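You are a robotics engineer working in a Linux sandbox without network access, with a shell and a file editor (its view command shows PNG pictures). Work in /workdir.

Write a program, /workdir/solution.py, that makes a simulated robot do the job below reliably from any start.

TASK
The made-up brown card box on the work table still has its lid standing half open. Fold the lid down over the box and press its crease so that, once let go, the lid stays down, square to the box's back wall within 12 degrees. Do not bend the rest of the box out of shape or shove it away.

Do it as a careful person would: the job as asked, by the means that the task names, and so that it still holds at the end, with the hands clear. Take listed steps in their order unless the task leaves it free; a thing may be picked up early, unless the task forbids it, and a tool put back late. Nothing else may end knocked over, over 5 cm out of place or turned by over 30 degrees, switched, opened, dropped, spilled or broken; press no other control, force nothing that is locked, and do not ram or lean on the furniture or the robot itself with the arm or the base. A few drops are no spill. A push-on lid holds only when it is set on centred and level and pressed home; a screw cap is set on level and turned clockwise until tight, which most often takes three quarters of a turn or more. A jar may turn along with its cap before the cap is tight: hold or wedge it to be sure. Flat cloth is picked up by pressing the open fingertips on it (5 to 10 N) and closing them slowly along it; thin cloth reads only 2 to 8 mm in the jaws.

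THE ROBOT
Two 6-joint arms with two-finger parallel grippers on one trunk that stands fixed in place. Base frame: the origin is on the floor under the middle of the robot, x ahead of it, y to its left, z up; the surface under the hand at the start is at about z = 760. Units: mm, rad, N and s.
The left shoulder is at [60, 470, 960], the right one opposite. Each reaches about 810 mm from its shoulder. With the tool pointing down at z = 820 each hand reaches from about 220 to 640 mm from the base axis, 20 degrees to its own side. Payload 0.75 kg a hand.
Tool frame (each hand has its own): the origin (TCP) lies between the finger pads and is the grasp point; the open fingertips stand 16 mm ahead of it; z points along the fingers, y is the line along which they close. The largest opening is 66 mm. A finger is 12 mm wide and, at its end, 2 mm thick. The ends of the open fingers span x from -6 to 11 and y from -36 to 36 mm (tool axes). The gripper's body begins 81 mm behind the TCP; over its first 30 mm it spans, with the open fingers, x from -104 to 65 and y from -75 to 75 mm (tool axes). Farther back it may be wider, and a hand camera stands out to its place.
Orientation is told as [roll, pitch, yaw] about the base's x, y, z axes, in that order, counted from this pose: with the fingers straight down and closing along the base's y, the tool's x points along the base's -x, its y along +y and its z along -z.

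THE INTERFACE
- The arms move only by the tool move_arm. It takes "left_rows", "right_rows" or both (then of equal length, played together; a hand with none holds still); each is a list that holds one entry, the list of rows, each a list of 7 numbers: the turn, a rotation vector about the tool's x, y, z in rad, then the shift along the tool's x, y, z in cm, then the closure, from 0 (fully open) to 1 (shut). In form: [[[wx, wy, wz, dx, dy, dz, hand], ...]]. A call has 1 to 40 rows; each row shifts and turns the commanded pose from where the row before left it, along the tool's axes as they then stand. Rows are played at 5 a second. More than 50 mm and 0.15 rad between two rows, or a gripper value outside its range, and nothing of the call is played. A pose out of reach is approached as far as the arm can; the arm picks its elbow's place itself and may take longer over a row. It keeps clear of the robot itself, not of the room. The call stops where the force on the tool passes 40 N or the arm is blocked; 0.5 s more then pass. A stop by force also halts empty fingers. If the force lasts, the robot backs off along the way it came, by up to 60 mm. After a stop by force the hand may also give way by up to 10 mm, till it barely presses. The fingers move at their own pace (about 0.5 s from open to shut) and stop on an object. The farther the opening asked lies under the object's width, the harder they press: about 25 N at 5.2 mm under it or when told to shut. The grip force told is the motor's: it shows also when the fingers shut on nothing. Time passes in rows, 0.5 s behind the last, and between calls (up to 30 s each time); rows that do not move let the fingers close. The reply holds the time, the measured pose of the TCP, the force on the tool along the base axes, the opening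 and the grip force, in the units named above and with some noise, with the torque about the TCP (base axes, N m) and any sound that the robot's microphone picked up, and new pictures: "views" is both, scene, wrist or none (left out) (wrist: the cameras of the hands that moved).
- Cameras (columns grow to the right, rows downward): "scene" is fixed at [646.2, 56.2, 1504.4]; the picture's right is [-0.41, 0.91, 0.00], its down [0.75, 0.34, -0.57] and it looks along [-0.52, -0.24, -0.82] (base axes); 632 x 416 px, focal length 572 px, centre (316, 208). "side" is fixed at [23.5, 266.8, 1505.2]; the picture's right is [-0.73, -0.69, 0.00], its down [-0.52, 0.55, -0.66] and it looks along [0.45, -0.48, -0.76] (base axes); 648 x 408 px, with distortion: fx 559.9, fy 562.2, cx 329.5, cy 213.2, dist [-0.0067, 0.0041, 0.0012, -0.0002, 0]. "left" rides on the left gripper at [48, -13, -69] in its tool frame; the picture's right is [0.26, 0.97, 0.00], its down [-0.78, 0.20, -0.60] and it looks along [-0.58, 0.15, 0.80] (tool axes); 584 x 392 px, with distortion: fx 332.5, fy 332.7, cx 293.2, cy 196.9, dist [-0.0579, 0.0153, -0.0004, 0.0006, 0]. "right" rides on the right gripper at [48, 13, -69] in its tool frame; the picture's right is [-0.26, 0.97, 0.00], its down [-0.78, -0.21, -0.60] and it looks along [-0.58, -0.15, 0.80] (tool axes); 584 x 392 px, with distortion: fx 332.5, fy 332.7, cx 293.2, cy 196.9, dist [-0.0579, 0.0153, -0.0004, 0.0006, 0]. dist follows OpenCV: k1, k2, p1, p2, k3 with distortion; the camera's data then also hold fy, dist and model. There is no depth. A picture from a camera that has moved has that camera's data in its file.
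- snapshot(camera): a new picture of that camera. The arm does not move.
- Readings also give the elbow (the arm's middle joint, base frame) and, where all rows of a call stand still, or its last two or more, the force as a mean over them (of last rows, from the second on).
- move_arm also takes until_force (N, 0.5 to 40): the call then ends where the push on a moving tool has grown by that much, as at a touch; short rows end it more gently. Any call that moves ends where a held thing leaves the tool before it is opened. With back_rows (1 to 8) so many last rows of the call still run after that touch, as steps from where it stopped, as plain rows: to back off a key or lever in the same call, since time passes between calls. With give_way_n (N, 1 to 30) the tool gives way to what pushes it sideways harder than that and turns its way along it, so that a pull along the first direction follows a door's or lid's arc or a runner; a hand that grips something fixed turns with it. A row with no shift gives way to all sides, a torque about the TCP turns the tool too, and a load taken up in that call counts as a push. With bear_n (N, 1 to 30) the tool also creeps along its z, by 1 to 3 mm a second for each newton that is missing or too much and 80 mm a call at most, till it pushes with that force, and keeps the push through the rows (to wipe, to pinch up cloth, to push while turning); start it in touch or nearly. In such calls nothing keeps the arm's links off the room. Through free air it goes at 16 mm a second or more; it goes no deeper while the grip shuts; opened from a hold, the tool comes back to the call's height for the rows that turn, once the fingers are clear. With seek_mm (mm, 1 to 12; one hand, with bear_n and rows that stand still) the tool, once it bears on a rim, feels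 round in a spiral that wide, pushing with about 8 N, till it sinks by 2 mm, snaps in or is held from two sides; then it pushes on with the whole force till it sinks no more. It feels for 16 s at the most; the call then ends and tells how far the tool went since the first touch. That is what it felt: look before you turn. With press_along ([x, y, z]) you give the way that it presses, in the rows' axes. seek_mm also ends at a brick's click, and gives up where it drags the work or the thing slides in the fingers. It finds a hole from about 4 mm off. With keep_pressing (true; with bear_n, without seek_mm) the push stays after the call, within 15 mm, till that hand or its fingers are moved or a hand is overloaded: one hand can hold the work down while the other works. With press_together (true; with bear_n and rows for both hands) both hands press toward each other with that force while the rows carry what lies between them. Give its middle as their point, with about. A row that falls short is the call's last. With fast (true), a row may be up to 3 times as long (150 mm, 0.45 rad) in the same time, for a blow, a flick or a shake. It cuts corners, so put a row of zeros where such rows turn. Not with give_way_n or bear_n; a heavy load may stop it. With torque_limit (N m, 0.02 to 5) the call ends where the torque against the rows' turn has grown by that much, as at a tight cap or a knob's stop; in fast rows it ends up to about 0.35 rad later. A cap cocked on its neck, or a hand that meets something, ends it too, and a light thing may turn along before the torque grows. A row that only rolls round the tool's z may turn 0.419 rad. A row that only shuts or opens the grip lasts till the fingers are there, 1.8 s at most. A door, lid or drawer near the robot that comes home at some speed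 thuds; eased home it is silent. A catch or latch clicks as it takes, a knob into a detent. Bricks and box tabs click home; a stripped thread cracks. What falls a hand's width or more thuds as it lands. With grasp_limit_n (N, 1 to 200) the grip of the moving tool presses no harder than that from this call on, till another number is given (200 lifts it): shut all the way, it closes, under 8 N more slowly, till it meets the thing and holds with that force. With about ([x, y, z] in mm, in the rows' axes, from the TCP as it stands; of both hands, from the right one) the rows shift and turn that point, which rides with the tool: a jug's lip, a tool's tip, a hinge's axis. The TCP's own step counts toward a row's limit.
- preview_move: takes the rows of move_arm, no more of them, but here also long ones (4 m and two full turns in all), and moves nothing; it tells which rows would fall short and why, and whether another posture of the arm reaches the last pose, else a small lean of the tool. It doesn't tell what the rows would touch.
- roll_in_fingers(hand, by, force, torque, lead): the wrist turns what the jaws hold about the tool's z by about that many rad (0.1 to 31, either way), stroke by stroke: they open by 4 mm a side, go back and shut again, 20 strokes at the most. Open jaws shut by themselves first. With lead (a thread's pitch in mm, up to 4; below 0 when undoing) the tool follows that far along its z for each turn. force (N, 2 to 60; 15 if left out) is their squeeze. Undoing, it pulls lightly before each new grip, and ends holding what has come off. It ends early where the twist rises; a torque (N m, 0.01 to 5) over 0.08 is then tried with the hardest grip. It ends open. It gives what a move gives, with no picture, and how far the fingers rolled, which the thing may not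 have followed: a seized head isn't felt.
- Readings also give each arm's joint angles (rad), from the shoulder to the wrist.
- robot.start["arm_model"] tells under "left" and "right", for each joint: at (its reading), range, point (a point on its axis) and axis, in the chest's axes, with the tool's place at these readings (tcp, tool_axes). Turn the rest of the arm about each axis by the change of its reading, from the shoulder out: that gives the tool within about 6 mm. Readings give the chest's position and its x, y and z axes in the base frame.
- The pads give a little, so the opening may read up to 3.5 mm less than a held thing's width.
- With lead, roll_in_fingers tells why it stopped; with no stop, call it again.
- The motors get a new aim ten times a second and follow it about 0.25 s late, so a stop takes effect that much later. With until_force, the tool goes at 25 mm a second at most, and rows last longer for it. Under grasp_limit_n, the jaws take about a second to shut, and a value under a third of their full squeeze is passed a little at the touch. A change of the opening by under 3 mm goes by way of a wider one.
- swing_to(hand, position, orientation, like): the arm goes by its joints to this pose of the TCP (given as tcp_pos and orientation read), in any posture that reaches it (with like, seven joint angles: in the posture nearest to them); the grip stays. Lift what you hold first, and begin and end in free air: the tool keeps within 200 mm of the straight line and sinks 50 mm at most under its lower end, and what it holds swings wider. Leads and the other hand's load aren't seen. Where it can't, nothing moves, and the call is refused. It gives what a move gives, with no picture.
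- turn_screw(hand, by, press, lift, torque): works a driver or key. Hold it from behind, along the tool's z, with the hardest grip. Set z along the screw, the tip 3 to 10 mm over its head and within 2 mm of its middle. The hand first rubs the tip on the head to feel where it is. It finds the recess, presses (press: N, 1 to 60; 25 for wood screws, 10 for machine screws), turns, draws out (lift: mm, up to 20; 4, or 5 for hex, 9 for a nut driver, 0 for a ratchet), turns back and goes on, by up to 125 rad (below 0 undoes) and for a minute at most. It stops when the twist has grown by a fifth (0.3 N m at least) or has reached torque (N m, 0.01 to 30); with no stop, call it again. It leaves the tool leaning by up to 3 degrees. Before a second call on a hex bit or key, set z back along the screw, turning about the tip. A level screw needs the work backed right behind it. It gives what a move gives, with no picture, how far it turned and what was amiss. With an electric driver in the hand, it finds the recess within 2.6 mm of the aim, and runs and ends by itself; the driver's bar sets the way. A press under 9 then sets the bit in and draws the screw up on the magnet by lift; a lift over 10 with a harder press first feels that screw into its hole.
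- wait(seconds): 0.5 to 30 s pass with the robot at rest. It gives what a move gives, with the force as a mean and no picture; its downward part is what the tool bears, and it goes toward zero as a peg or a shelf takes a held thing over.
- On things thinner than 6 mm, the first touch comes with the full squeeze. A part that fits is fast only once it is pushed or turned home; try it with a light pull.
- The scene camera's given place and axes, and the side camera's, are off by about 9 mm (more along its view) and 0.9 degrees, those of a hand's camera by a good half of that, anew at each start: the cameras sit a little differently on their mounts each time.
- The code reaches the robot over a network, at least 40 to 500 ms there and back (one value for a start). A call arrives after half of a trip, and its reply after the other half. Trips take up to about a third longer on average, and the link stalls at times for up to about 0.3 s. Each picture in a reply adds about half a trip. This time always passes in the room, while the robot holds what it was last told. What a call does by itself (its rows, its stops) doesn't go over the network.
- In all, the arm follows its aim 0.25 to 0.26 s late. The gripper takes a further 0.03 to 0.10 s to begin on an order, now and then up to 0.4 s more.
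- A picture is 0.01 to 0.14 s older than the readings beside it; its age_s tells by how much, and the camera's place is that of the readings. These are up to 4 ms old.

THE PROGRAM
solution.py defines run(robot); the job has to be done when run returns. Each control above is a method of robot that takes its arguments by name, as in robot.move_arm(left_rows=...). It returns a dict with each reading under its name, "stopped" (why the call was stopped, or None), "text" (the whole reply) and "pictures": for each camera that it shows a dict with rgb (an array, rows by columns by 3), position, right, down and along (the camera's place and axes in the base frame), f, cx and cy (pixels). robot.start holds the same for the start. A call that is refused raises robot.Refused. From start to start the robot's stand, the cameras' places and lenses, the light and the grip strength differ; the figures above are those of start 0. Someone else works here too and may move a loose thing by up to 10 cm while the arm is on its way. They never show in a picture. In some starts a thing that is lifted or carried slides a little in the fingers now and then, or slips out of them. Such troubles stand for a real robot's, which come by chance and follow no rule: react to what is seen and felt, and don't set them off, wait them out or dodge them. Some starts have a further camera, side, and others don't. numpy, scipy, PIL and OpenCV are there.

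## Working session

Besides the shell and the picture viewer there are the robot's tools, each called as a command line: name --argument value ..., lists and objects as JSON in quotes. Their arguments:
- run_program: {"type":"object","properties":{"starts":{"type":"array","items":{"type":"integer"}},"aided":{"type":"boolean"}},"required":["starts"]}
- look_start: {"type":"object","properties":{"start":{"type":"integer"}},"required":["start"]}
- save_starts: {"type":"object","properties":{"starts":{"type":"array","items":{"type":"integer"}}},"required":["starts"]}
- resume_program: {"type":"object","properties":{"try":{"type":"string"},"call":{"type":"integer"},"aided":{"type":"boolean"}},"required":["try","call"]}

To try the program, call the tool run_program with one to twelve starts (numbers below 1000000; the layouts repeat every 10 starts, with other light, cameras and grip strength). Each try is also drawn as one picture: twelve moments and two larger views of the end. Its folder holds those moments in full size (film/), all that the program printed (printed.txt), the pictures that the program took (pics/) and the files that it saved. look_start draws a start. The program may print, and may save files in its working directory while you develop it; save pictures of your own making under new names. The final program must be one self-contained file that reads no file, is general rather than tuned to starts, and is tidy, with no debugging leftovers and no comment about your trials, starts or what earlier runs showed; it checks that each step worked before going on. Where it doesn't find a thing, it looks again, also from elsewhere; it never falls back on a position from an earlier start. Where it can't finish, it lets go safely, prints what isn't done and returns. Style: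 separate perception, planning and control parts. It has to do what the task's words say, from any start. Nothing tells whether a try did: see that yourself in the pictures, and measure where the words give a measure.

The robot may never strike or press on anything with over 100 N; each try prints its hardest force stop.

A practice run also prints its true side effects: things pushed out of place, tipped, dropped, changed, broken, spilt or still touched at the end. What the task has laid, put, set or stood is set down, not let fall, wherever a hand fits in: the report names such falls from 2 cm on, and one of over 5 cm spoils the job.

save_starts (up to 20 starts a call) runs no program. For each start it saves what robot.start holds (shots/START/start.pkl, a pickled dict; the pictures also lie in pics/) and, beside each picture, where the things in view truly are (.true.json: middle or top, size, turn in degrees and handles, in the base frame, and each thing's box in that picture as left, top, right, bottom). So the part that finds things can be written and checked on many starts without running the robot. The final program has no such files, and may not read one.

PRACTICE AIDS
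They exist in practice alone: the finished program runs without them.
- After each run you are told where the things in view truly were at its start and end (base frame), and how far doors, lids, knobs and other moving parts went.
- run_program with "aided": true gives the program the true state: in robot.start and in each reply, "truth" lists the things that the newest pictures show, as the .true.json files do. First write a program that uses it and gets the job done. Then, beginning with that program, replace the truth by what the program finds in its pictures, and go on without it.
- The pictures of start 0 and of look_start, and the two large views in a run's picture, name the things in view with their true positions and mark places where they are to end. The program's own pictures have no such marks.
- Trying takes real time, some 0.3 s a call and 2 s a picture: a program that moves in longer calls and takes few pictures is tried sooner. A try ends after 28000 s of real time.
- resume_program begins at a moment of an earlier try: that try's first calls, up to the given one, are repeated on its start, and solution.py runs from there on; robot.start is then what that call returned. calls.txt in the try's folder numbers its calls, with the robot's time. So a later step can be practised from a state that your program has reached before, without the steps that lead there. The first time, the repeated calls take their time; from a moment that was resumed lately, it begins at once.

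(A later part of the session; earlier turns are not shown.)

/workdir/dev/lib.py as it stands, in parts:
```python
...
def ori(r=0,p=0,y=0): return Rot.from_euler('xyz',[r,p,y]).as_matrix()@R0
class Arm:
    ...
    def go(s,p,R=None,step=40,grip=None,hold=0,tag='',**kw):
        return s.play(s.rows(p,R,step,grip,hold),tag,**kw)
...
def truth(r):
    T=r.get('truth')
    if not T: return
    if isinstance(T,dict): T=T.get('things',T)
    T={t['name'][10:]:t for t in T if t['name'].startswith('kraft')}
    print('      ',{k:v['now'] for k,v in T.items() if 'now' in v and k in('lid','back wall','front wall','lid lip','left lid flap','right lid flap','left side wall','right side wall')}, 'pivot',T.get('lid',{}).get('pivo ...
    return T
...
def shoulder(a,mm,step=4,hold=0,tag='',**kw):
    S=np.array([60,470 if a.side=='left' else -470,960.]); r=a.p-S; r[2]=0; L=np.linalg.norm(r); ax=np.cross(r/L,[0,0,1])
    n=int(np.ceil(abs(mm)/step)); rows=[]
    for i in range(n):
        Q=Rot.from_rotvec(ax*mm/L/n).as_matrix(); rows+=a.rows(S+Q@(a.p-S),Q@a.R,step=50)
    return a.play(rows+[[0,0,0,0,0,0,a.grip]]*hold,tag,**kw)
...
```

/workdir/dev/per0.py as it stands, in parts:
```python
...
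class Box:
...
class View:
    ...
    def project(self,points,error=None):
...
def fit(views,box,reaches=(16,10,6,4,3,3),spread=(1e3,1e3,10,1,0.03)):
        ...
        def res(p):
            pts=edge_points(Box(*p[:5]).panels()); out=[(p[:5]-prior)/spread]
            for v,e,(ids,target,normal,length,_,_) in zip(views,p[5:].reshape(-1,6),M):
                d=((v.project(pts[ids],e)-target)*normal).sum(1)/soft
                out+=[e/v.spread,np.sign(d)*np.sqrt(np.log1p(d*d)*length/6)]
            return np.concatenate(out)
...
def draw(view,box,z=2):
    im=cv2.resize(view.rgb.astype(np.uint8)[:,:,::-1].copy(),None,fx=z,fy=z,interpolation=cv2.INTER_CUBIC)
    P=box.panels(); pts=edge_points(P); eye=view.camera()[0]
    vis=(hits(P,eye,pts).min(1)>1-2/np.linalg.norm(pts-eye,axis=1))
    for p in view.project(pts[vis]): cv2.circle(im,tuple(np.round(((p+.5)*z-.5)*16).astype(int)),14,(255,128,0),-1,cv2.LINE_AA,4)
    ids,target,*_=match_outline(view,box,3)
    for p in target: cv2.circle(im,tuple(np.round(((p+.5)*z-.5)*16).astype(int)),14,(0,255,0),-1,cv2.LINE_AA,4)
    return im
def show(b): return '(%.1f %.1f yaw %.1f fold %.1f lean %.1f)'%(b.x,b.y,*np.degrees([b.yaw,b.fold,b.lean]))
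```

```bash
cd /workdir; cat > dev/t1.py <<'E'
import sys,pickle,json,glob,time; sys.path.insert(0,'dev')
from per0 import *
np.set_printoptions(precision=2,suppress=True,linewidth=200)
D=pickle.load(open('runs/005_start2/data.pkl','rb')); ims=[]
for tag,r in D:
    if 'pictures' not in r or 'right' not in r['pictures'] or tag=='start': print('skip',tag,list(r)[:30]); continue
    v=View(r['pictures']['right'],r['right_tcp_pos'])
    fold=39 if tag in('look','front','over') else 83
    b,sup=fit([v],Box(339,-50,0,np.radians(fold)),reaches=(30,20,10,6,4,3,3),spread=(20,20,.2,.1,.03))
    print(tag,show(b),np.array(sup[0]),v.error[:3],np.degrees(v.error[3:]))
    ims.append(draw(v,b))
cv2.imwrite('dev/t.png',np.vstack([np.hstack([ims[0][:700,200:1100],ims[1][:700,250:1150]]),np.hstack([ims[4][:700,100:1000],ims[-1][:700,200:1100]])]))
E
python3 dev/t1.py
```

```text
skip start ['stopped', 'text', 'time', 'left_tcp_pos', 'left_orientation', 'left_wrist_force', 'left_torque', 'left_finger_gap', 'left_finger_force', 'left_joint angles', 'left_elbow', 'right_tcp_pos', 'right_orientation', 'right_wrist_force', 'right_torque', 'right_finger_gap', 'right_finger_force', 'right_joint angles', 'right_elbow', 'chest position', 'chest axes', 'truth', 'pictures', 'arm_model']
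look (335.9 -39.0 yaw -0.9 fold 39.4 lean 3.9) [0.84 0.9  0.63] [ 0.28 -0.99 -5.09] [-1.72  1.63 -0.57]
front (336.6 -43.7 yaw -0.7 fold 39.4 lean 3.9) [0.85 1.   0.41] [ 0.22 -0.57  1.97] [-1.89  1.61 -0.23]
over (342.1 -43.7 yaw -0.4 fold 39.0 lean 5.4) [0.92 0.57 0.68] [-0.27 -0.57 -0.29] [-2.1   0.72  0.03]Traceback (most recent call last):
  File "/workdir/dev/t1.py", line 7, in <module>
    v=View(r['pictures']['right'],r['right_tcp_pos'])
                                  ~^^^^^^^^^^^^^^^^^
KeyError: 'right_tcp_pos'
```

View /workdir/dev/t.png

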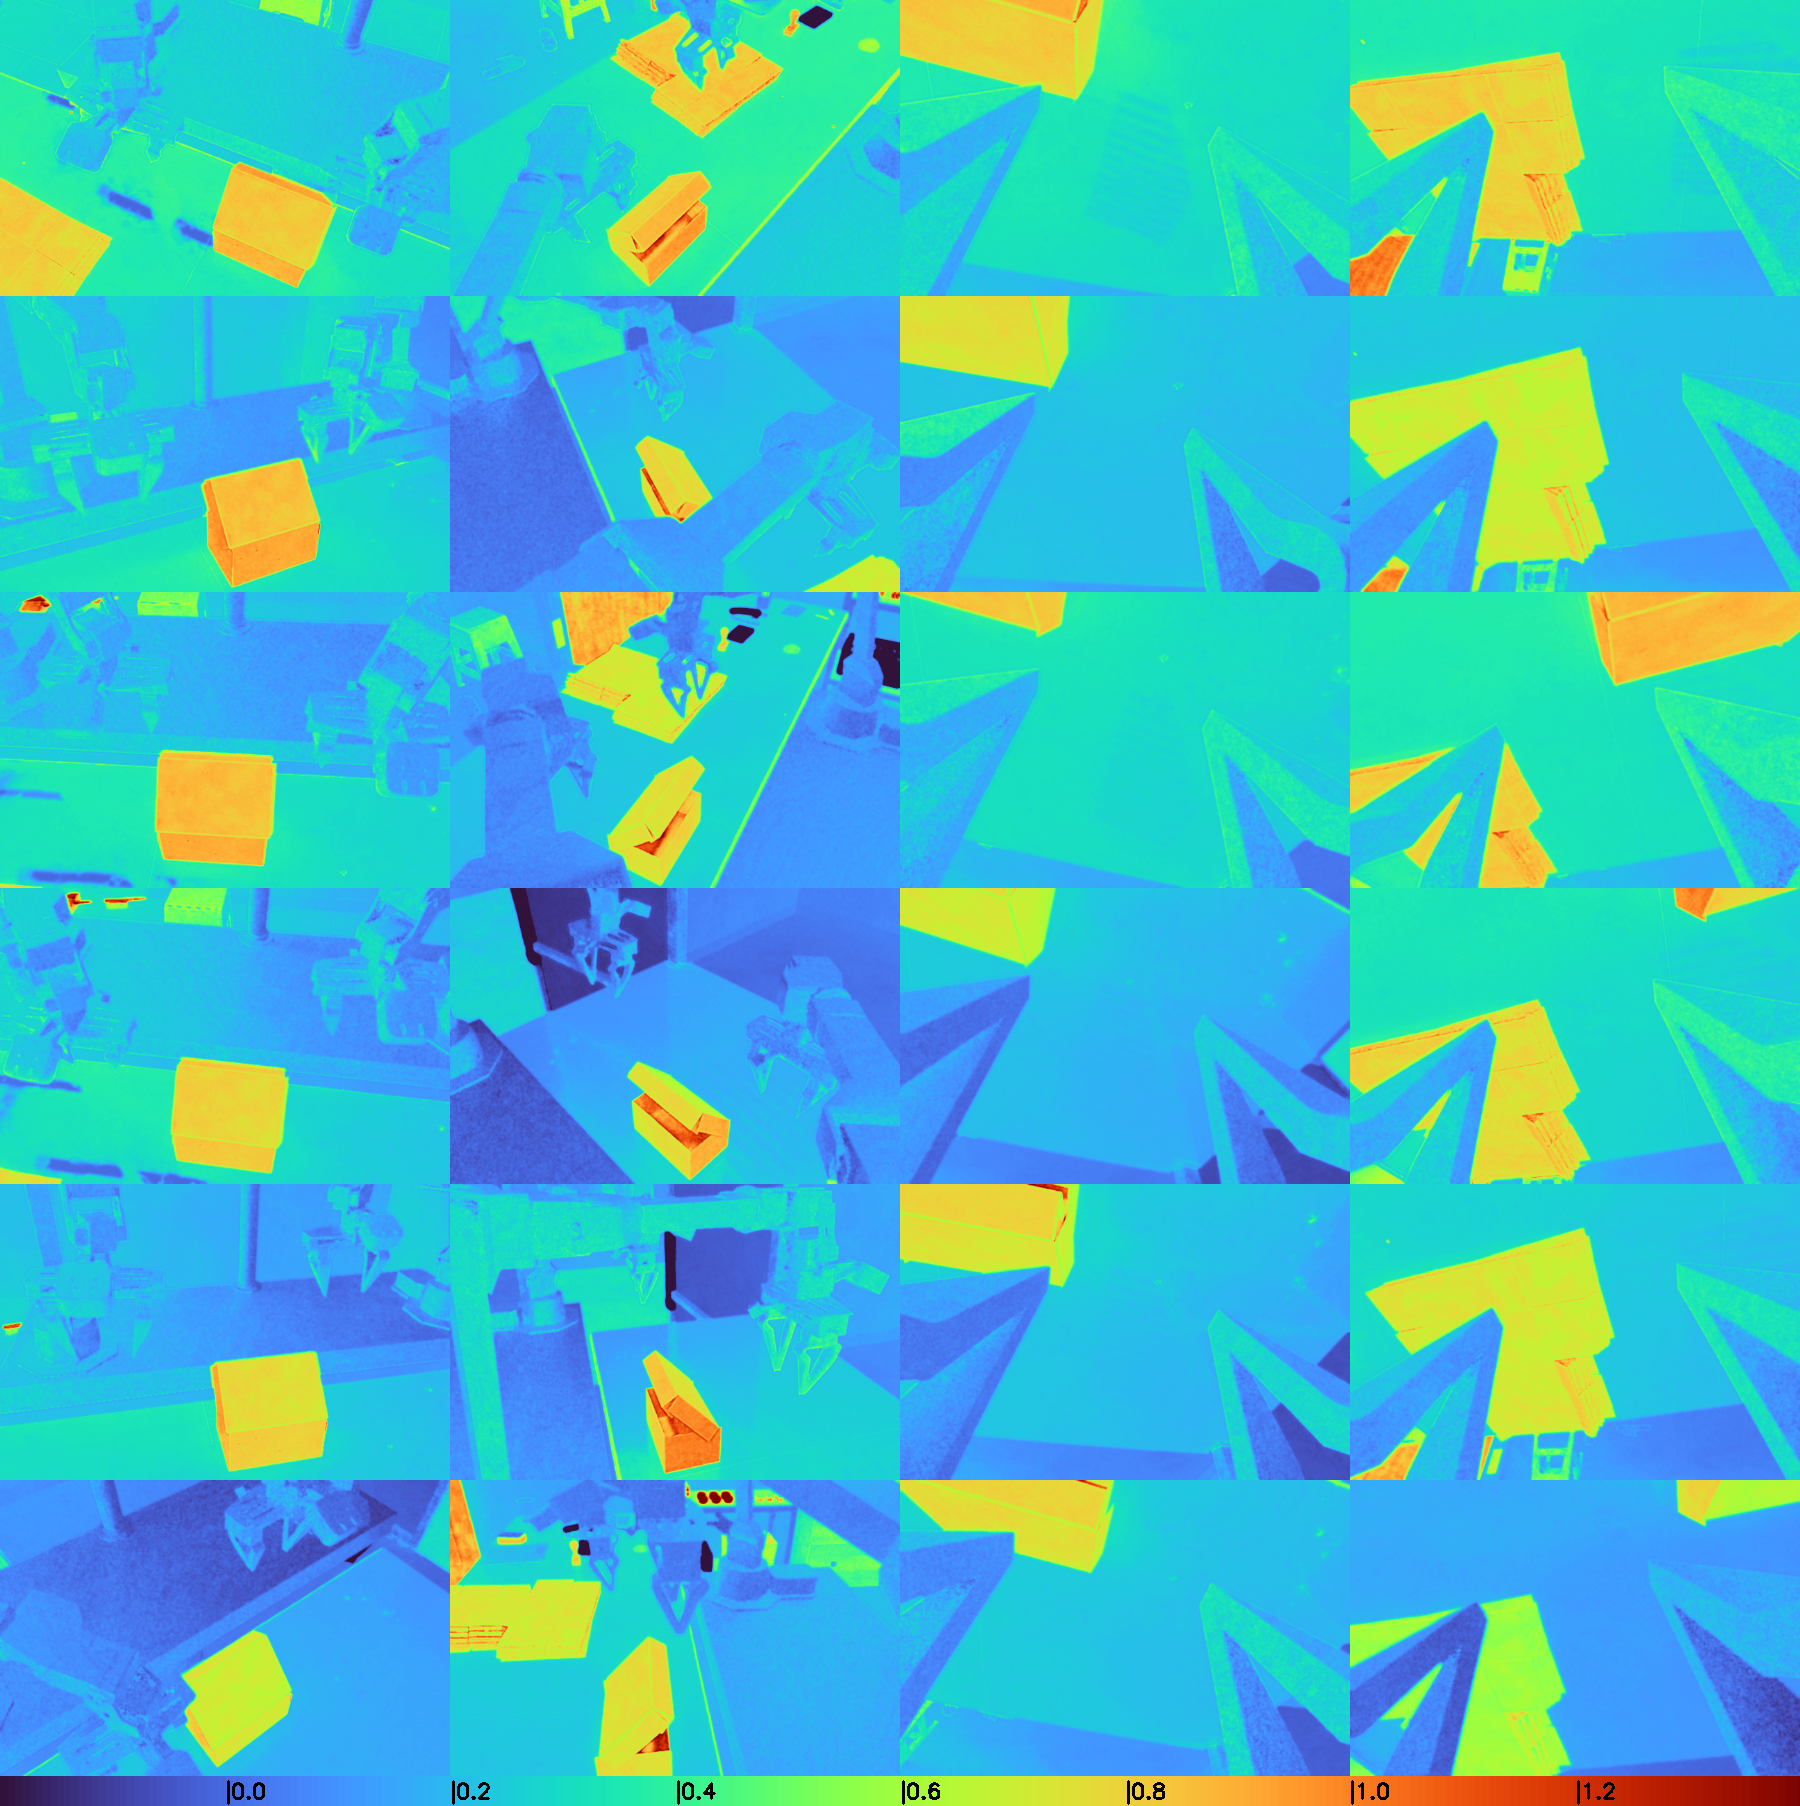

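```bash
cd /workdir; sed -i "s/ or tag=='start': print('skip',tag,list(r)\[:30\])/ or tag in('start','touch'): print('skip',tag,list(r)[:4])/; s/ims\[4\]/ims[3]/" dev/t1.py; python3 dev/t1.py
```

```text
skip start ['stopped', 'text', 'time', 'left_tcp_pos']
look (335.9 -39.0 yaw -0.9 fold 39.4 lean 3.9) [0.84 0.9  0.63] [ 0.28 -0.99 -5.09] [-1.72  1.63 -0.57]
front (336.6 -43.7 yaw -0.7 fold 39.4 lean 3.9) [0.85 1.   0.41] [ 0.22 -0.57  1.97] [-1.89  1.61 -0.23]
over (342.1 -43.7 yaw -0.4 fold 39.0 lean 5.4) [0.92 0.57 0.68] [-0.27 -0.57 -0.29] [-2.1   0.72  0.03]
skip touch ['stopped', 'text', 'taken', 'truth']
hover (343.4 -38.8 yaw -0.9 fold 85.1 lean 5.7) [0.87 0.21 0.86] [-0.39 -1.01  0.  ] [-0.32 -0.89  0.31]
press (338.5 -29.2 yaw -2.3 fold 83.4 lean 3.9) [0.64 0.12 0.52] [ 0.05 -1.87 -2.73] [2.1  1.11 0.65]
hover (343.0 -39.3 yaw -0.3 fold 83.0 lean 6.2) [0.86 0.14 0.62] [-0.36 -0.96 -2.43] [-1.11  0.7   0.33]
press (343.5 -50.1 yaw -1.1 fold 83.0 lean 5.2) [0.37 0.15 0.56] [-0.4   0.01 -0.3 ] [-0.13  0.06  0.19]
hover (343.0 -40.9 yaw -0.0 fold 83.6 lean 5.7) [0.84 0.22 0.49] [-0.35 -0.82  0.02] [-2.05  0.07  0.11]
press (341.4 -50.5 yaw -1.3 fold 83.0 lean 5.3) [0.45 0.16 0.64] [-0.21  0.04 -0.14] [-0.04  0.03  0.05]
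look2 (339.7 -36.3 yaw -0.4 fold 82.9 lean 5.2) [0.7  0.91 0.39] [-0.06 -1.23 -5.11] [-2.04  1.17 -0.5 ]
```

View /workdir/dev/t.png

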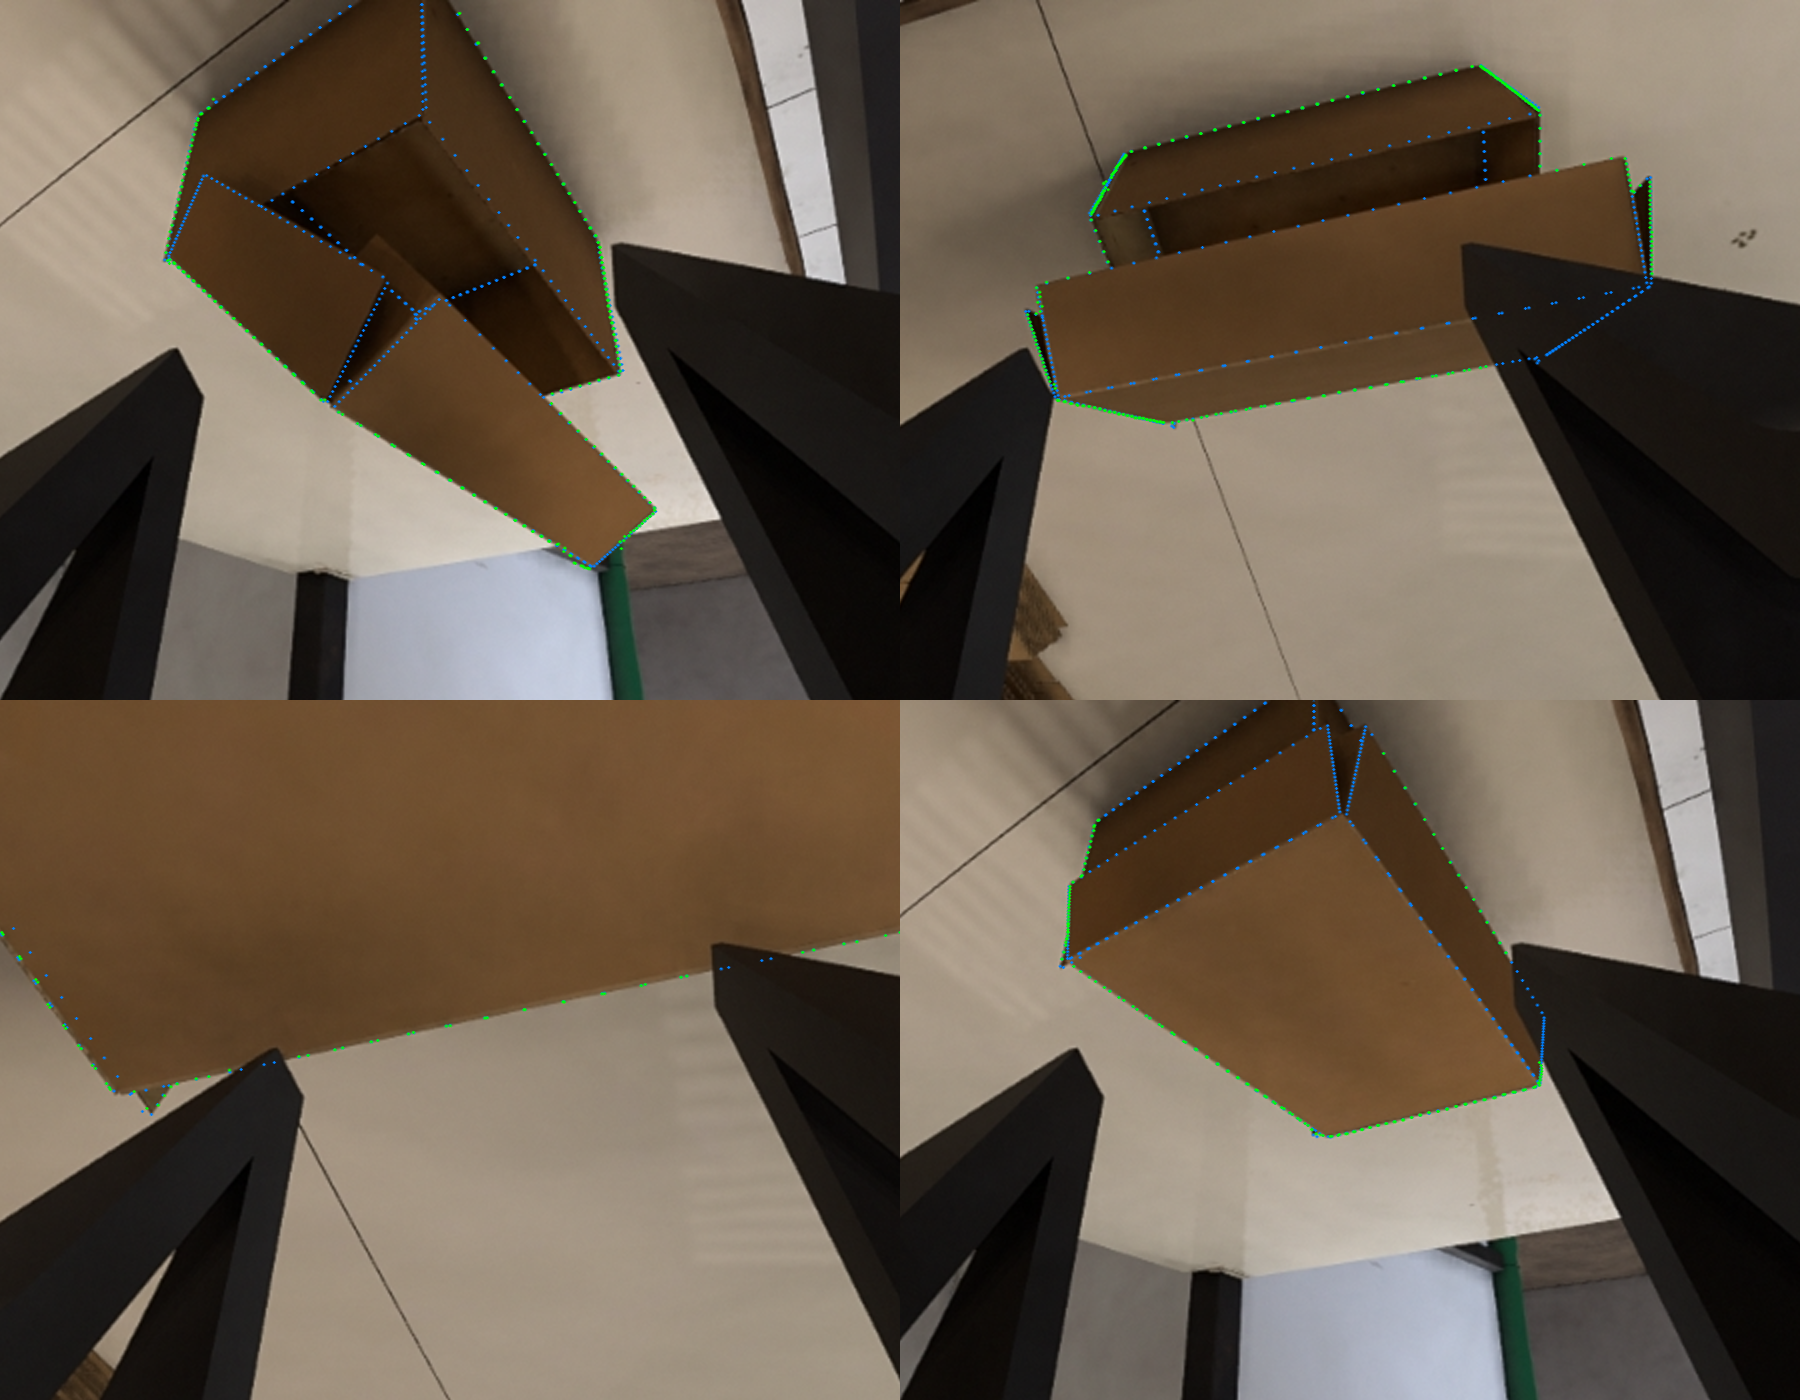

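```bash
cd /workdir; cat > dev/t2.py <<'E'
import sys,pickle,json,glob,time; sys.path.insert(0,'dev')
from per0 import *
from lib import ori
np.set_printoptions(precision=1,suppress=True,linewidth=200)
ims=[]
for s in range(0,40):
    st=pickle.load(open(f'shots/{s}/start.pkl','rb'))
    for side in ('left','right'):
        v=View(st['pictures'][side],st[side+'_tcp_pos']); R=ori(*st[side+'_orientation']); t=np.array(st[side+'_tcp_pos'])
        P=np.array([[x,y,16] for y in(-33,33) for x in (6,-6)],float)
        px=v.project(P@R.T+t)
        if s<12:
            print(s,side,R.T@(v.position-t),v.size,v.K[0,0],st[side+'_finger_gap'],list(st['pictures']))
            im=v.rgb.astype(np.uint8)[:,:,::-1].copy()
            m=v.dark.astype(np.uint8); cs,_=cv2.findContours(m,cv2.RETR_LIST,cv2.CHAIN_APPROX_NONE); cv2.drawContours(im,cs,-1,(255,0,0),1)
            for p in px: cv2.circle(im,tuple(np.round(p).astype(int)),3,(0,255,0),-1)
            ims.append(im[50:280,100:500])
cv2.imwrite('dev/t.png',np.vstack([np.hstack(ims[i:i+4]) for i in range(0,24,4)]))
print([s for s in range(40) if 'side' not in pickle.load(open(f'shots/{s}/start.pkl','rb'))['pictures']])
E
python3 dev/t2.py
```

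```text
0 left [ 47.9 -12.8 -70.3] (584, 392) 332.5 66.0 ['scene', 'right', 'left', 'side']
0 right [ 48.2  12.  -69. ] (584, 392) 332.5 65.9 ['scene', 'right', 'left', 'side']
1 left [ 47.  -12.2 -69.6] (584, 392) 332.5 66.0 ['scene', 'right', 'left', 'side']
1 right [ 46.6  12.4 -69.1] (584, 392) 332.5 66.1 ['scene', 'right', 'left', 'side']
2 left [ 48.9 -12.7 -69.6] (584, 392) 332.5 66.3 ['scene', 'right', 'left', 'side']
2 right [ 47.6  13.6 -69.2] (584, 392) 332.5 65.9 ['scene', 'right', 'left', 'side']
3 left [ 47.7 -12.6 -70.2] (584, 392) 332.5 65.6 ['scene', 'right', 'left', 'side']
3 right [ 47.8  12.2 -69. ] (584, 392) 332.5 66.1 ['scene', 'right', 'left', 'side']
4 left [ 47.6 -12.7 -70. ] (584, 392) 332.5 66.0 ['scene', 'right', 'left', 'side']
4 right [ 47.8  13.5 -69.3] (584, 392) 332.5 65.8 ['scene', 'right', 'left', 'side']
5 left [ 48.  -12.2 -70.2] (584, 392) 332.5 66.1 ['scene', 'right', 'left', 'side']
5 right [ 48.   13.7 -68.9] (584, 392) 332.5 66.1 ['scene', 'right', 'left', 'side']
6 left [ 47.9 -12.5 -70.4] (584, 392) 332.5 66.2 ['scene', 'right', 'left', 'side']
6 right [ 48.3  12.8 -69. ] (584, 392) 332.5 66.1 ['scene', 'right', 'left', 'side']
7 left [ 47.5 -12.8 -70.2] (584, 392) 332.5 66.0 ['scene', 'right', 'left', 'side']
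7 right [ 46.7  12.6 -68.5] (584, 392) 332.5 65.7 ['scene', 'right', 'left', 'side']
8 left [ 47.7 -12.2 -70.3] (584, 392) 332.5 66.0 ['scene', 'right', 'left', 'side']
8 right [ 47.2  13.6 -68.6] (584, 392) 332.5 65.9 ['scene', 'right', 'left', 'side']
9 left [ 48.  -12.9 -70.1] (584, 392) 332.5 66.0 ['scene', 'right', 'left', 'side']
9 right [ 48.6  12.5 -69. ] (584, 392) 332.5 65.9 ['scene', 'right', 'left', 'side']
10 left [ 47.4 -12.4 -70.2] (584, 392) 332.5 65.7 ['scene', 'right', 'left', 'side']
10 right [ 46.6  12.6 -68.8] (584, 392) 332.5 66.1 ['scene', 'right', 'left', 'side']
11 left [ 48.  -12.7 -70.3] (584, 392) 332.5 66.1 ['scene', 'right', 'left', 'side']
11 right [ 48.3  12.6 -68.9] (584, 392) 332.5 66.1 ['scene', 'right', 'left', 'side']
[]
```

View /workdir/dev/t.png

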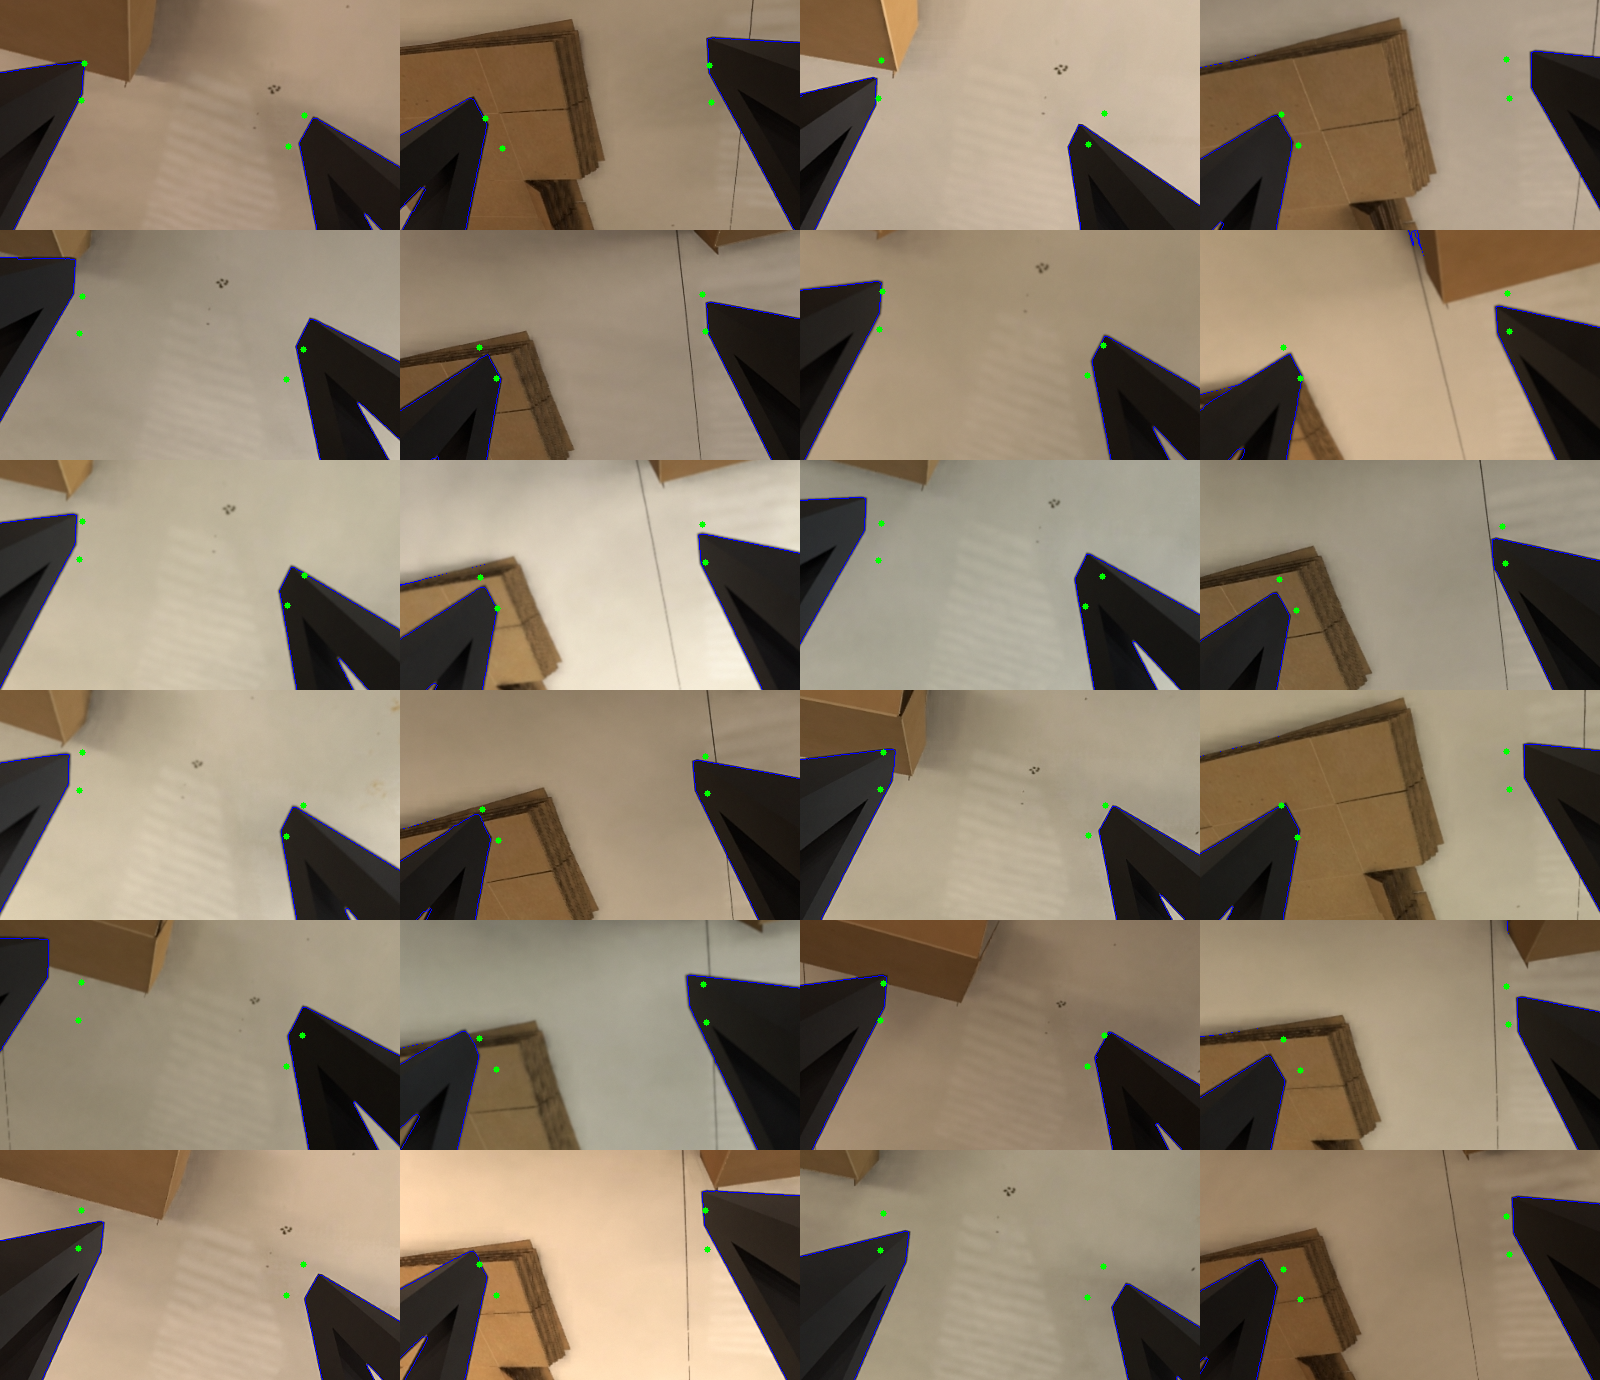

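```bash
cd /workdir; cat > dev/t3.py <<'E'
import sys,pickle,json,glob,time; sys.path.insert(0,'dev')
from per0 import *
from lib import ori
np.set_printoptions(precision=1,suppress=True,linewidth=200)
data=[]
for s in range(0,40):
    st=pickle.load(open(f'shots/{s}/start.pkl','rb'))
    for side in ('left','right'):
        v=View(st['pictures'][side],st[side+'_tcp_pos']); R=ori(*st[side+'_orientation']); t=np.array(st[side+'_tcp_pos'])
        m=cv2.morphologyEx(v.dark.astype(np.uint8),cv2.MORPH_OPEN,np.ones((3,3)))
        n,lab=cv2.connectedComponents(m); obs=[]
        for y in (-1,1):
            P=np.array([5,33*y,16.]); 
            root=v.project(t+R@np.array([0,36*y,-10.]))
            c=v.project(t+R@P); d=v.project(t+R@(P+[1,-.6*y,.5]))-c
            yy,xx=np.nonzero(m); pts=np.c_[xx,yy]; near=np.linalg.norm(pts-c,axis=1)<90
            l=np.bincount(lab[yy[near],xx[near]]).argmax(); pts=pts[near&(lab[yy,xx]==l)]
            obs.append(pts[(pts@d).argmax()])
        data.append((s,side,v,R,t,np.array(obs,float)))
def solve(v,R,t,obs,P):
    v.pivot=v.position
    f=lambda e:np.r_[(v.project(P@R.T+t,e)-obs).ravel()/1.0,e/[3,3,3,.006,.006,.006]]
    r=least_squares(f,np.zeros(6),x_scale=[3,3,3,.006,.006,.006]); return r
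for x0,y0 in [(5,33),(6,33),(6,34),(5,34)]:
    P=np.array([[x0,-y0,16],[x0,y0,16.]]); E=[];res=[]
    for s,side,v,R,t,obs in data:
        r=solve(v,R,t,obs,P); E.append(np.r_[R.T@r.x[:3],np.degrees(r.x[3:])]); res.append(np.abs(r.fun[:4]).max())
    E=np.array(E); print(x0,y0,'mean L',E[0::2].mean(0),'R',E[1::2].mean(0),'sd',E.std(0),'max',abs(E).max(0),'res',np.sort(res)[[40,-3,-2,-1]])
E
python3 dev/t3.py
```

```text
5 33 mean L [-2.2 -0.3  0.6 -0.1 -0.   0.1] R [-2.8  0.1  0.7  0.1 -0.  -0.2] sd [4.6 3.  4.8 0.1 0.1 0.2] max [13.1  8.1 11.6  0.3  0.2  0.7] res [0.4 1.  1.1 1.5]
6 33 mean L [-1.2 -0.3  0.6 -0.1 -0.   0.2] R [-1.9  0.1  0.7  0.1 -0.  -0.2] sd [4.6 3.  4.8 0.1 0.1 0.2] max [12.1  8.1 11.6  0.3  0.2  0.7] res [0.4 1.  1.  1.5]
6 34 mean L [-0.1 -0.7 -1.9 -0.1 -0.   0.2] R [-0.7  0.5 -1.8  0.1 -0.  -0.2] sd [4.7 3.1 4.9 0.1 0.1 0.2] max [11.2  8.7 14.2  0.2  0.2  0.7] res [0.4 1.  1.2 1.4]
5 34 mean L [-1.  -0.7 -1.9 -0.1 -0.   0.2] R [-1.7  0.5 -1.8  0.1 -0.1 -0.2] sd [4.8 3.1 4.9 0.1 0.1 0.2] max [12.2  8.7 14.2  0.3  0.2  0.7] res [0.5 1.  1.2 1.4]
```

```bash
cd /workdir; cat > dev/e4.py <<'E'
def run(robot):
    T=truth(robot.start); y=T['lid']['pivot'][1]
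    L=Arm(robot,'left'); R=Arm(robot,'right')
    L.go([300,300,1050],ori(),tag='park')
    Q=ori(0,-np.radians(10),0)
    R.go([340,y,1000],Q,tag='over')
    R.go([340,y,950],step=10)
    R.go([340,y,865],step=5,tag='down',views='scene')
    shoulder(R,60,step=10,tag='lift',views='scene')
    for x,dep,hold in ((378,10,5),(378,22,25),(378,34,25),(383,22,25),(383,34,25)):
        R.go([x,y,920],Q,step=15)
        R.go([x,y,856],step=4,tag='touch',views='scene')
        shoulder(R,-dep,step=3,hold=hold,tag='press %d %d'%(x,dep),views='both')
        shoulder(R,50+dep,step=10,tag='lift',views='scene')
E
cat dev/lib.py dev/e4.py > solution.py
cat > dev/last.sh <<'E'
d=${1:-$(ls -d runs/* | tail -1)}; cat $d/printed.txt | sed "s/'left lid flap': 77.0,\?//; s/'right lid flap': 77.0,\?//; s/'left side wall': 90.0,\?//;s/'right side wall': 90.0,\?//"| cut -c1-300
E
```

```text
(no output)
```

run_program --starts '[4]' --aided true

```text
start 4: the program ran to its end; ended at 80 s after 25 calls; force stops 0; side effects: none; picture: runs/007_start4/film.png
truly, at the start (base frame, mm): kraft box lid middle [349.0, -100.0, 885.0], turned to 39.1 degrees (shut 90.0, open 0.0); kraft box left lip tab middle [302.0, -13.0, 903.0], turned to 90.0 degrees (shut 90.0, open 0.0); kraft box left lid flap middle [338.0, -8.0, 874.0], turned to 77.0 degrees (shut 90.0, open 0.0); kraft box lid lip middle [293.0, -100.0, 917.0], turned to 79.4 degrees (shut 90.0, open 0.0); kraft box right lid flap middle [338.0, -192.0, 874.0], turned to 77.0 degrees (shut 90.0, open 0.0); kraft box left side wall middle [339.0, -14.0, 801.0], turned to 90.0 degrees (shut 90.0, open 0.0); kraft box left front flap middle [324.0, -15.0, 801.0], turned to 90.0 degrees (shut 90.0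, open 0.0); kraft box back wall middle [393.0, -100.0, 802.0], turned to 94.9 degrees (shut 90.0, open 0.0); kraft box front wall middle [283.0, -100.0, 801.0], turned to 91.2 degrees (shut 90.0, open 0.0); kraft box right side wall middle [339.0, -186.0, 801.0], turned to 90.0 degrees (shut 90.0, open 0.0); kraft box right back flap middle [376.0, -184.0, 801.0], turned to 94.0 degrees (shut 90.0, open 0.0); top blank left front flap middle [505.0, -438.0, 783.0], turned to -0.0 degrees (shut 90.0, open 0.0); second blank left front flap middle [506.0, -438.0, 782.0], turned to -0.0 degrees (shut 90.0, open 0.0); third blank left front flap middle [507.0, -437.0, 781.0], turned to -0.0 degrees (shut 90.0, open 0.0); fourth blank left front flap middle [506.0, -437.0, 781.0], turned to -0.0 degrees (shut 90.0, open 0.0); fifth blank left front flap middle [507.0, -437.0, 780.0], turned to -0.0 degrees (shut 90.0, open 0.0)
truly, at the end (base frame, mm): kraft box lid middle [334.0, -97.0, 845.0], turned to 82.5 degrees (shut 90.0, open 0.0); kraft box back wall middle [396.0, -97.0, 802.0], turned to 95.7 degrees (shut 90.0, open 0.0); kraft box right lid flap middle [333.0, -190.0, 830.0], turned to 77.0 degrees (shut 90.0, open 0.0); kraft box right back flap middle [379.0, -181.0, 800.0], turned to 94.0 degrees (shut 90.0, open 0.0); kraft box left lid flap middle [333.0, -5.0, 830.0], turned to 77.0 degrees (shut 90.0, open 0.0); kraft box left back flap middle [379.0, -14.0, 800.0], turned to 94.0 degrees (shut 90.0, open 0.0); kraft box lid lip middle [272.0, -97.0, 829.0], turned to 79.0 degrees (shut 90.0, open 0.0); kraft box right side wall middle [343.0, -183.0, 801.0], turned to 90.0 degrees (shut 90.0, open 0.0); kraft box left side wall middle [343.0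, -11.0, 801.0], turned to 90.0 degrees (shut 90.0, open 0.0); kraft box front wall middle [287.0, -97.0, 801.0], turned to 91.1 degrees (shut 90.0, open 0.0); kraft box left front flap middle [329.0, -13.0, 801.0], turned to 90.0 degrees (shut 90.0, open 0.0); kraft box left lip tab middle [287.0, -10.0, 825.0], turned to 90.0 degrees (shut 90.0, open 0.0); bottom blank left front flap middle [497.0, -417.0, 760.0], turned to 0.0 degrees (shut 90.0, open 0.0); twenty-ninth blank left front flap middle [497.0, -417.0, 761.0], turned to 0.0 degrees (shut 90.0, open 0.0); twenty-seventh blank left front flap middle [506.0, -416.0, 763.0], turned to 0.0 degrees (shut 90.0, open 0.0); twenty-sixth blank left front flap middle [506.0, -416.0, 763.0], turned to 0.0 degrees (shut 90.0, open 0.0)
truly, parts that move: kraft box lid turns from 90 (shut) to 0 (open) degrees: 39.1 at the start, 39.1 to 85 on the way, 82.5 at the end; kraft box left lip tab turns from 90 (shut) to 0 (open) degrees: 90 at the start, 90 to 90 on the way, 90 at the end; kraft box left lid flap turns from 90 (shut) to 0 (open) degrees: 77 at the start, 77 to 77 on the way, 77 at the end; kraft box lid lip turns from 90 (shut) to 0 (open) degrees: 79.4 at the start, 79 to 79.4 on the way, 79 at the end; kraft box right lid flap turns from 90 (shut) to 0 (open) degrees: 77 at the start, 77 to 77 on the way, 77 at the end; kraft box left side wall turns from 90 (shut) to 0 (open) degrees: 90 at the start, 90 to 90 on the way, 90 at the end; kraft box left front flap turns from 90 (shut) to 0 (open) degrees: 90 at the start, 90 to 90 on the way, 90 at the end; kraft box back wall turns from 90 (shut) to 0 (open) degrees: 94.9 at the start, 94.9 to 95.9 on the way, 95.7 at the end
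51.3 right cmd [ 383. -100.  920.] pos [ 380.2 -101.6  921.5] ori [ -0.3 -10.2   0.2] F [-8.9 -9.8 -2.9] stop None
[touch] t=55.1 right cmd [ 383. -100.  856.] pos [382.1 -98.6 867.7] ori [  0.3 -10.4   0.3] F [1.9 2.7 5.4] stop None
       {'lid': 82.4, 'back wall': 95.7, 'right lid flap': 77.0, 'right side wall': 90.0, 'left lid flap': 77.0, 'front wall': 91.1, 'left side wall': 90.0, 'lid lip': 79.0} pivot [390.0, -99.0, 843.0] [0.0, -1.0, 0.0] lip [274.0, -99.0, 847.0] base None
[press 383 22] t=62.4 right cmd [ 379.6 -103.9  834.1] pos [382.6 -98.4 861.7] ori [  0.2 -10.1  -0.2] F [-5.3 -7.2 16.2] stop None
       {'lid': 84.8, 'back wall': 95.8, 'right lid flap': 77.0, 'right side wall': 90.0, 'front wall': 91.0, 'left lid flap': 77.0, 'left side wall': 90.0, 'lid lip': 79.0} pivot [391.0, -98.0, 843.0] [0.0, -1.0, 0.0] lip [275.0, -98.0, 842.0] base None
[lift] t=64.7 right cmd [388.3 -93.9 907.2] pos [386.4 -95.9 899.2] ori [  3.3 -13.   -1. ] F [11.8 15.3 -2.6] stop None
       {'lid': 82.5, 'back wall': 95.7, 'right lid flap': 77.0, 'left lid flap': 77.0, 'lid lip': 79.0, 'right side wall': 90.0, 'left side wall': 90.0, 'front wall': 91.1} pivot [392.0, -98.0, 843.0] [0.0, -1.0, 0.0] lip [275.0, -98.0, 847.0] base None
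[] t=65.7 right cmd [ 383. -100.  920.] pos [ 380.3 -101.8  920.1] ori [-0.5 -9.8  0.1] F [-6.6 -7.5 -4.9] stop None
[touch] t=69.5 right cmd [ 383. -100.  856.] pos [382.2 -98.3 868.6] ori [  0.5 -10.4   0.1] F [0.9 2.5 5.9] stop None
       {'lid': 82.5, 'back wall': 95.7, 'right lid flap': 77.0, 'right side wall': 90.0, 'left lid flap': 77.0, 'front wall': 91.1, 'lid lip': 79.0, 'left side wall': 90.0} pivot [392.0, -98.0, 843.0] [0.0, -1.0, 0.0] lip [275.0, -98.0, 847.0] base None
[press 383 34] t=77.5 right cmd [ 377.5 -106.3  822.3] pos [383.1 -98.9 861.5] ori [  0.2 -10.2  -0.6] F [-6.9 -8.2 23.2] stop None
       {'lid': 84.7, 'back wall': 95.9, 'right lid flap': 77.0, 'right side wall': 90.0, 'front wall': 91.0, 'left lid flap': 77.0, 'left side wall': 90.0, 'lid lip': 79.0} pivot [392.0, -97.0, 843.0] [0.0, -1.0, 0.0] lip [276.0, -97.0, 842.0] base None
[lift] t=80.0 right cmd [388.4 -93.8 907.9] pos [386.3 -97.  899.1] ori [  3.1 -12.9  -0.9] F [ 5.4  6.7 -5.8] stop None
       {'lid': 82.5, 'back wall': 95.7, 'right lid flap': 77.0, 'left lid flap': 77.0, 'lid lip': 79.0, 'right side wall': 90.0, 'left side wall': 90.0, 'front wall': 91.1} pivot [392.0, -97.0, 843.0] [0.0, -1.0, 0.0] lip [276.0, -97.0, 847.0] base None
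```

```bash
cd /workdir; sh dev/last.sh | head -24
```

```text
       {'lid': 39.1,  'lid lip': 79.4,   'back wall': 94.9, 'front wall': 91.2, } pivot [389.0, -100.0, 843.0] [0.0, -1.0, 0.0] lip [308.0, -100.0, 927.0] base None
[park] t=2.1 left cmd [ 300.  300. 1050.] pos [ 302.7  298.1 1047.5] ori [-0.1  0.3  0.1] F [11.4 -8.9  4.5] stop None
[over] t=3.5 right cmd [ 340. -100. 1000.] pos [ 338.8 -103.9 1002.2] ori [-0.3 -9.7 -0.1] F [ -7.8 -12.8  -4. ] stop None
[] t=5.1 right cmd [ 340. -100.  950.] pos [340.9 -99.2 958. ] ori [  0.4 -10.4  -0.1] F [0.7 1.  6.3] stop None
[down] t=9.1 right cmd [ 340. -100.  865.] pos [341.  -98.4 872.8] ori [  0.3 -10.4   0. ] F [1.4 1.9 5.9] stop None
       {'lid': 73.3, 'lid lip': 79.2, 'back wall': 95.7, 'front wall': 91.2,    } pivot [388.0, -100.0, 843.0] [0.0, -1.0, 0.0] lip [274.0, -100.0, 865.0] base None
[lift] t=11.0 right cmd [345.1 -93.3 925.6] pos [345.2 -94.1 913.8] ori [  4.5 -13.7  -1. ] F [ 7.3  9.6 -4.6] stop None
       {'lid': 70.9, 'lid lip': 79.2,  'back wall': 95.7,  'front wall': 91.2,  } pivot [388.0, -100.0, 843.0] [0.0, -1.0, 0.0] lip [275.0, -100.0, 870.0] base None
[] t=12.4 right cmd [ 378. -100.  920.] pos [ 375.9 -100.7  923.6] ori [  0.3 -10.4  -0.1] F [-10.4 -13.9  -2.4] stop None
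[touch] t=16.2 right cmd [ 378. -100.  856.] pos [378.1 -98.  864.3] ori [  0.5 -10.4   0. ] F [1.2 2.4 6.5] stop None
       {'lid': 76.6, 'back wall': 95.7,    'lid lip': 79.2,  'front wall': 91.2} pivot [388.0, -100.0, 843.0] [0.0, -1.0, 0.0] lip [273.0, -100.0, 859.0] base None
[press 378 10] t=18.7 right cmd [ 376.5 -101.7  846. ] pos [378.2 -98.1 862. ] ori [  0.3 -10.2   0. ] F [ -9.5 -10.5   9.5] stop None
       {'lid': 85.0, 'back wall': 95.7,    'front wall': 91.2,  'lid lip': 79.1} pivot [388.0, -100.0, 843.0] [0.0, -1.0, 0.0] lip [272.0, -100.0, 842.0] base None
[lift] t=20.6 right cmd [383.3 -93.8 906.7] pos [381.8 -95.6 895.5] ori [  3.2 -12.9  -0.6] F [10.3 13.4 -2.5] stop None
       {'lid': 82.4, 'back wall': 95.7,   'lid lip': 79.1,   'front wall': 91.2} pivot [388.0, -100.0, 843.0] [0.0, -1.0, 0.0] lip [272.0, -100.0, 847.0] base None
[] t=21.7 right cmd [ 378. -100.  920.] pos [ 376.3 -101.5  917.3] ori [-0.5 -9.7  0.1] F [-7.  -7.7 -3.8] stop None
[touch] t=25.5 right cmd [ 378. -100.  856.] pos [378.4 -98.5 865.8] ori [  0.5 -10.3   0.1] F [1.6 3.5 5. ] stop None
       {'lid': 82.4, 'back wall': 95.7,    'front wall': 91.2,  'lid lip': 79.1} pivot [388.0, -100.0, 843.0] [0.0, -1.0, 0.0] lip [272.0, -100.0, 847.0] base None
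[press 378 22] t=32.7 right cmd [ 374.6 -103.9  834.1] pos [379.1 -98.5 861.6] ori [  0.5 -10.4  -0.5] F [-6.3 -7.8 18.2] stop None
       {'lid': 84.8, 'back wall': 95.8,    'front wall': 91.0,  'lid lip': 79.0} pivot [389.0, -99.0, 843.0] [0.0, -1.0, 0.0] lip [273.0, -99.0, 842.0] base None
[lift] t=35.0 right cmd [383.3 -93.8 907.2] pos [382.  -96.4 896.1] ori [  3.2 -12.9  -1. ] F [10.8 12.1 -2.9] stop None
       {'lid': 82.4, 'back wall': 95.7,   'lid lip': 79.0,   'front wall': 91.1} pivot [389.0, -100.0, 843.0] [0.0, -1.0, 0.0] lip [273.0, -100.0, 847.0] base None
[] t=36.2 right cmd [ 378. -100.  920.] pos [ 376.4 -102.4  916. ] ori [-0.6 -9.8  0. ] F [-5.6 -7.2 -4.9] stop None
[touch] t=39.9 right cmd [ 378. -100.  856.] pos [377.8 -99.1 866.3] ori [  0.4 -10.4  -0.1] F [1.4 2.8 6.8] stop None
```

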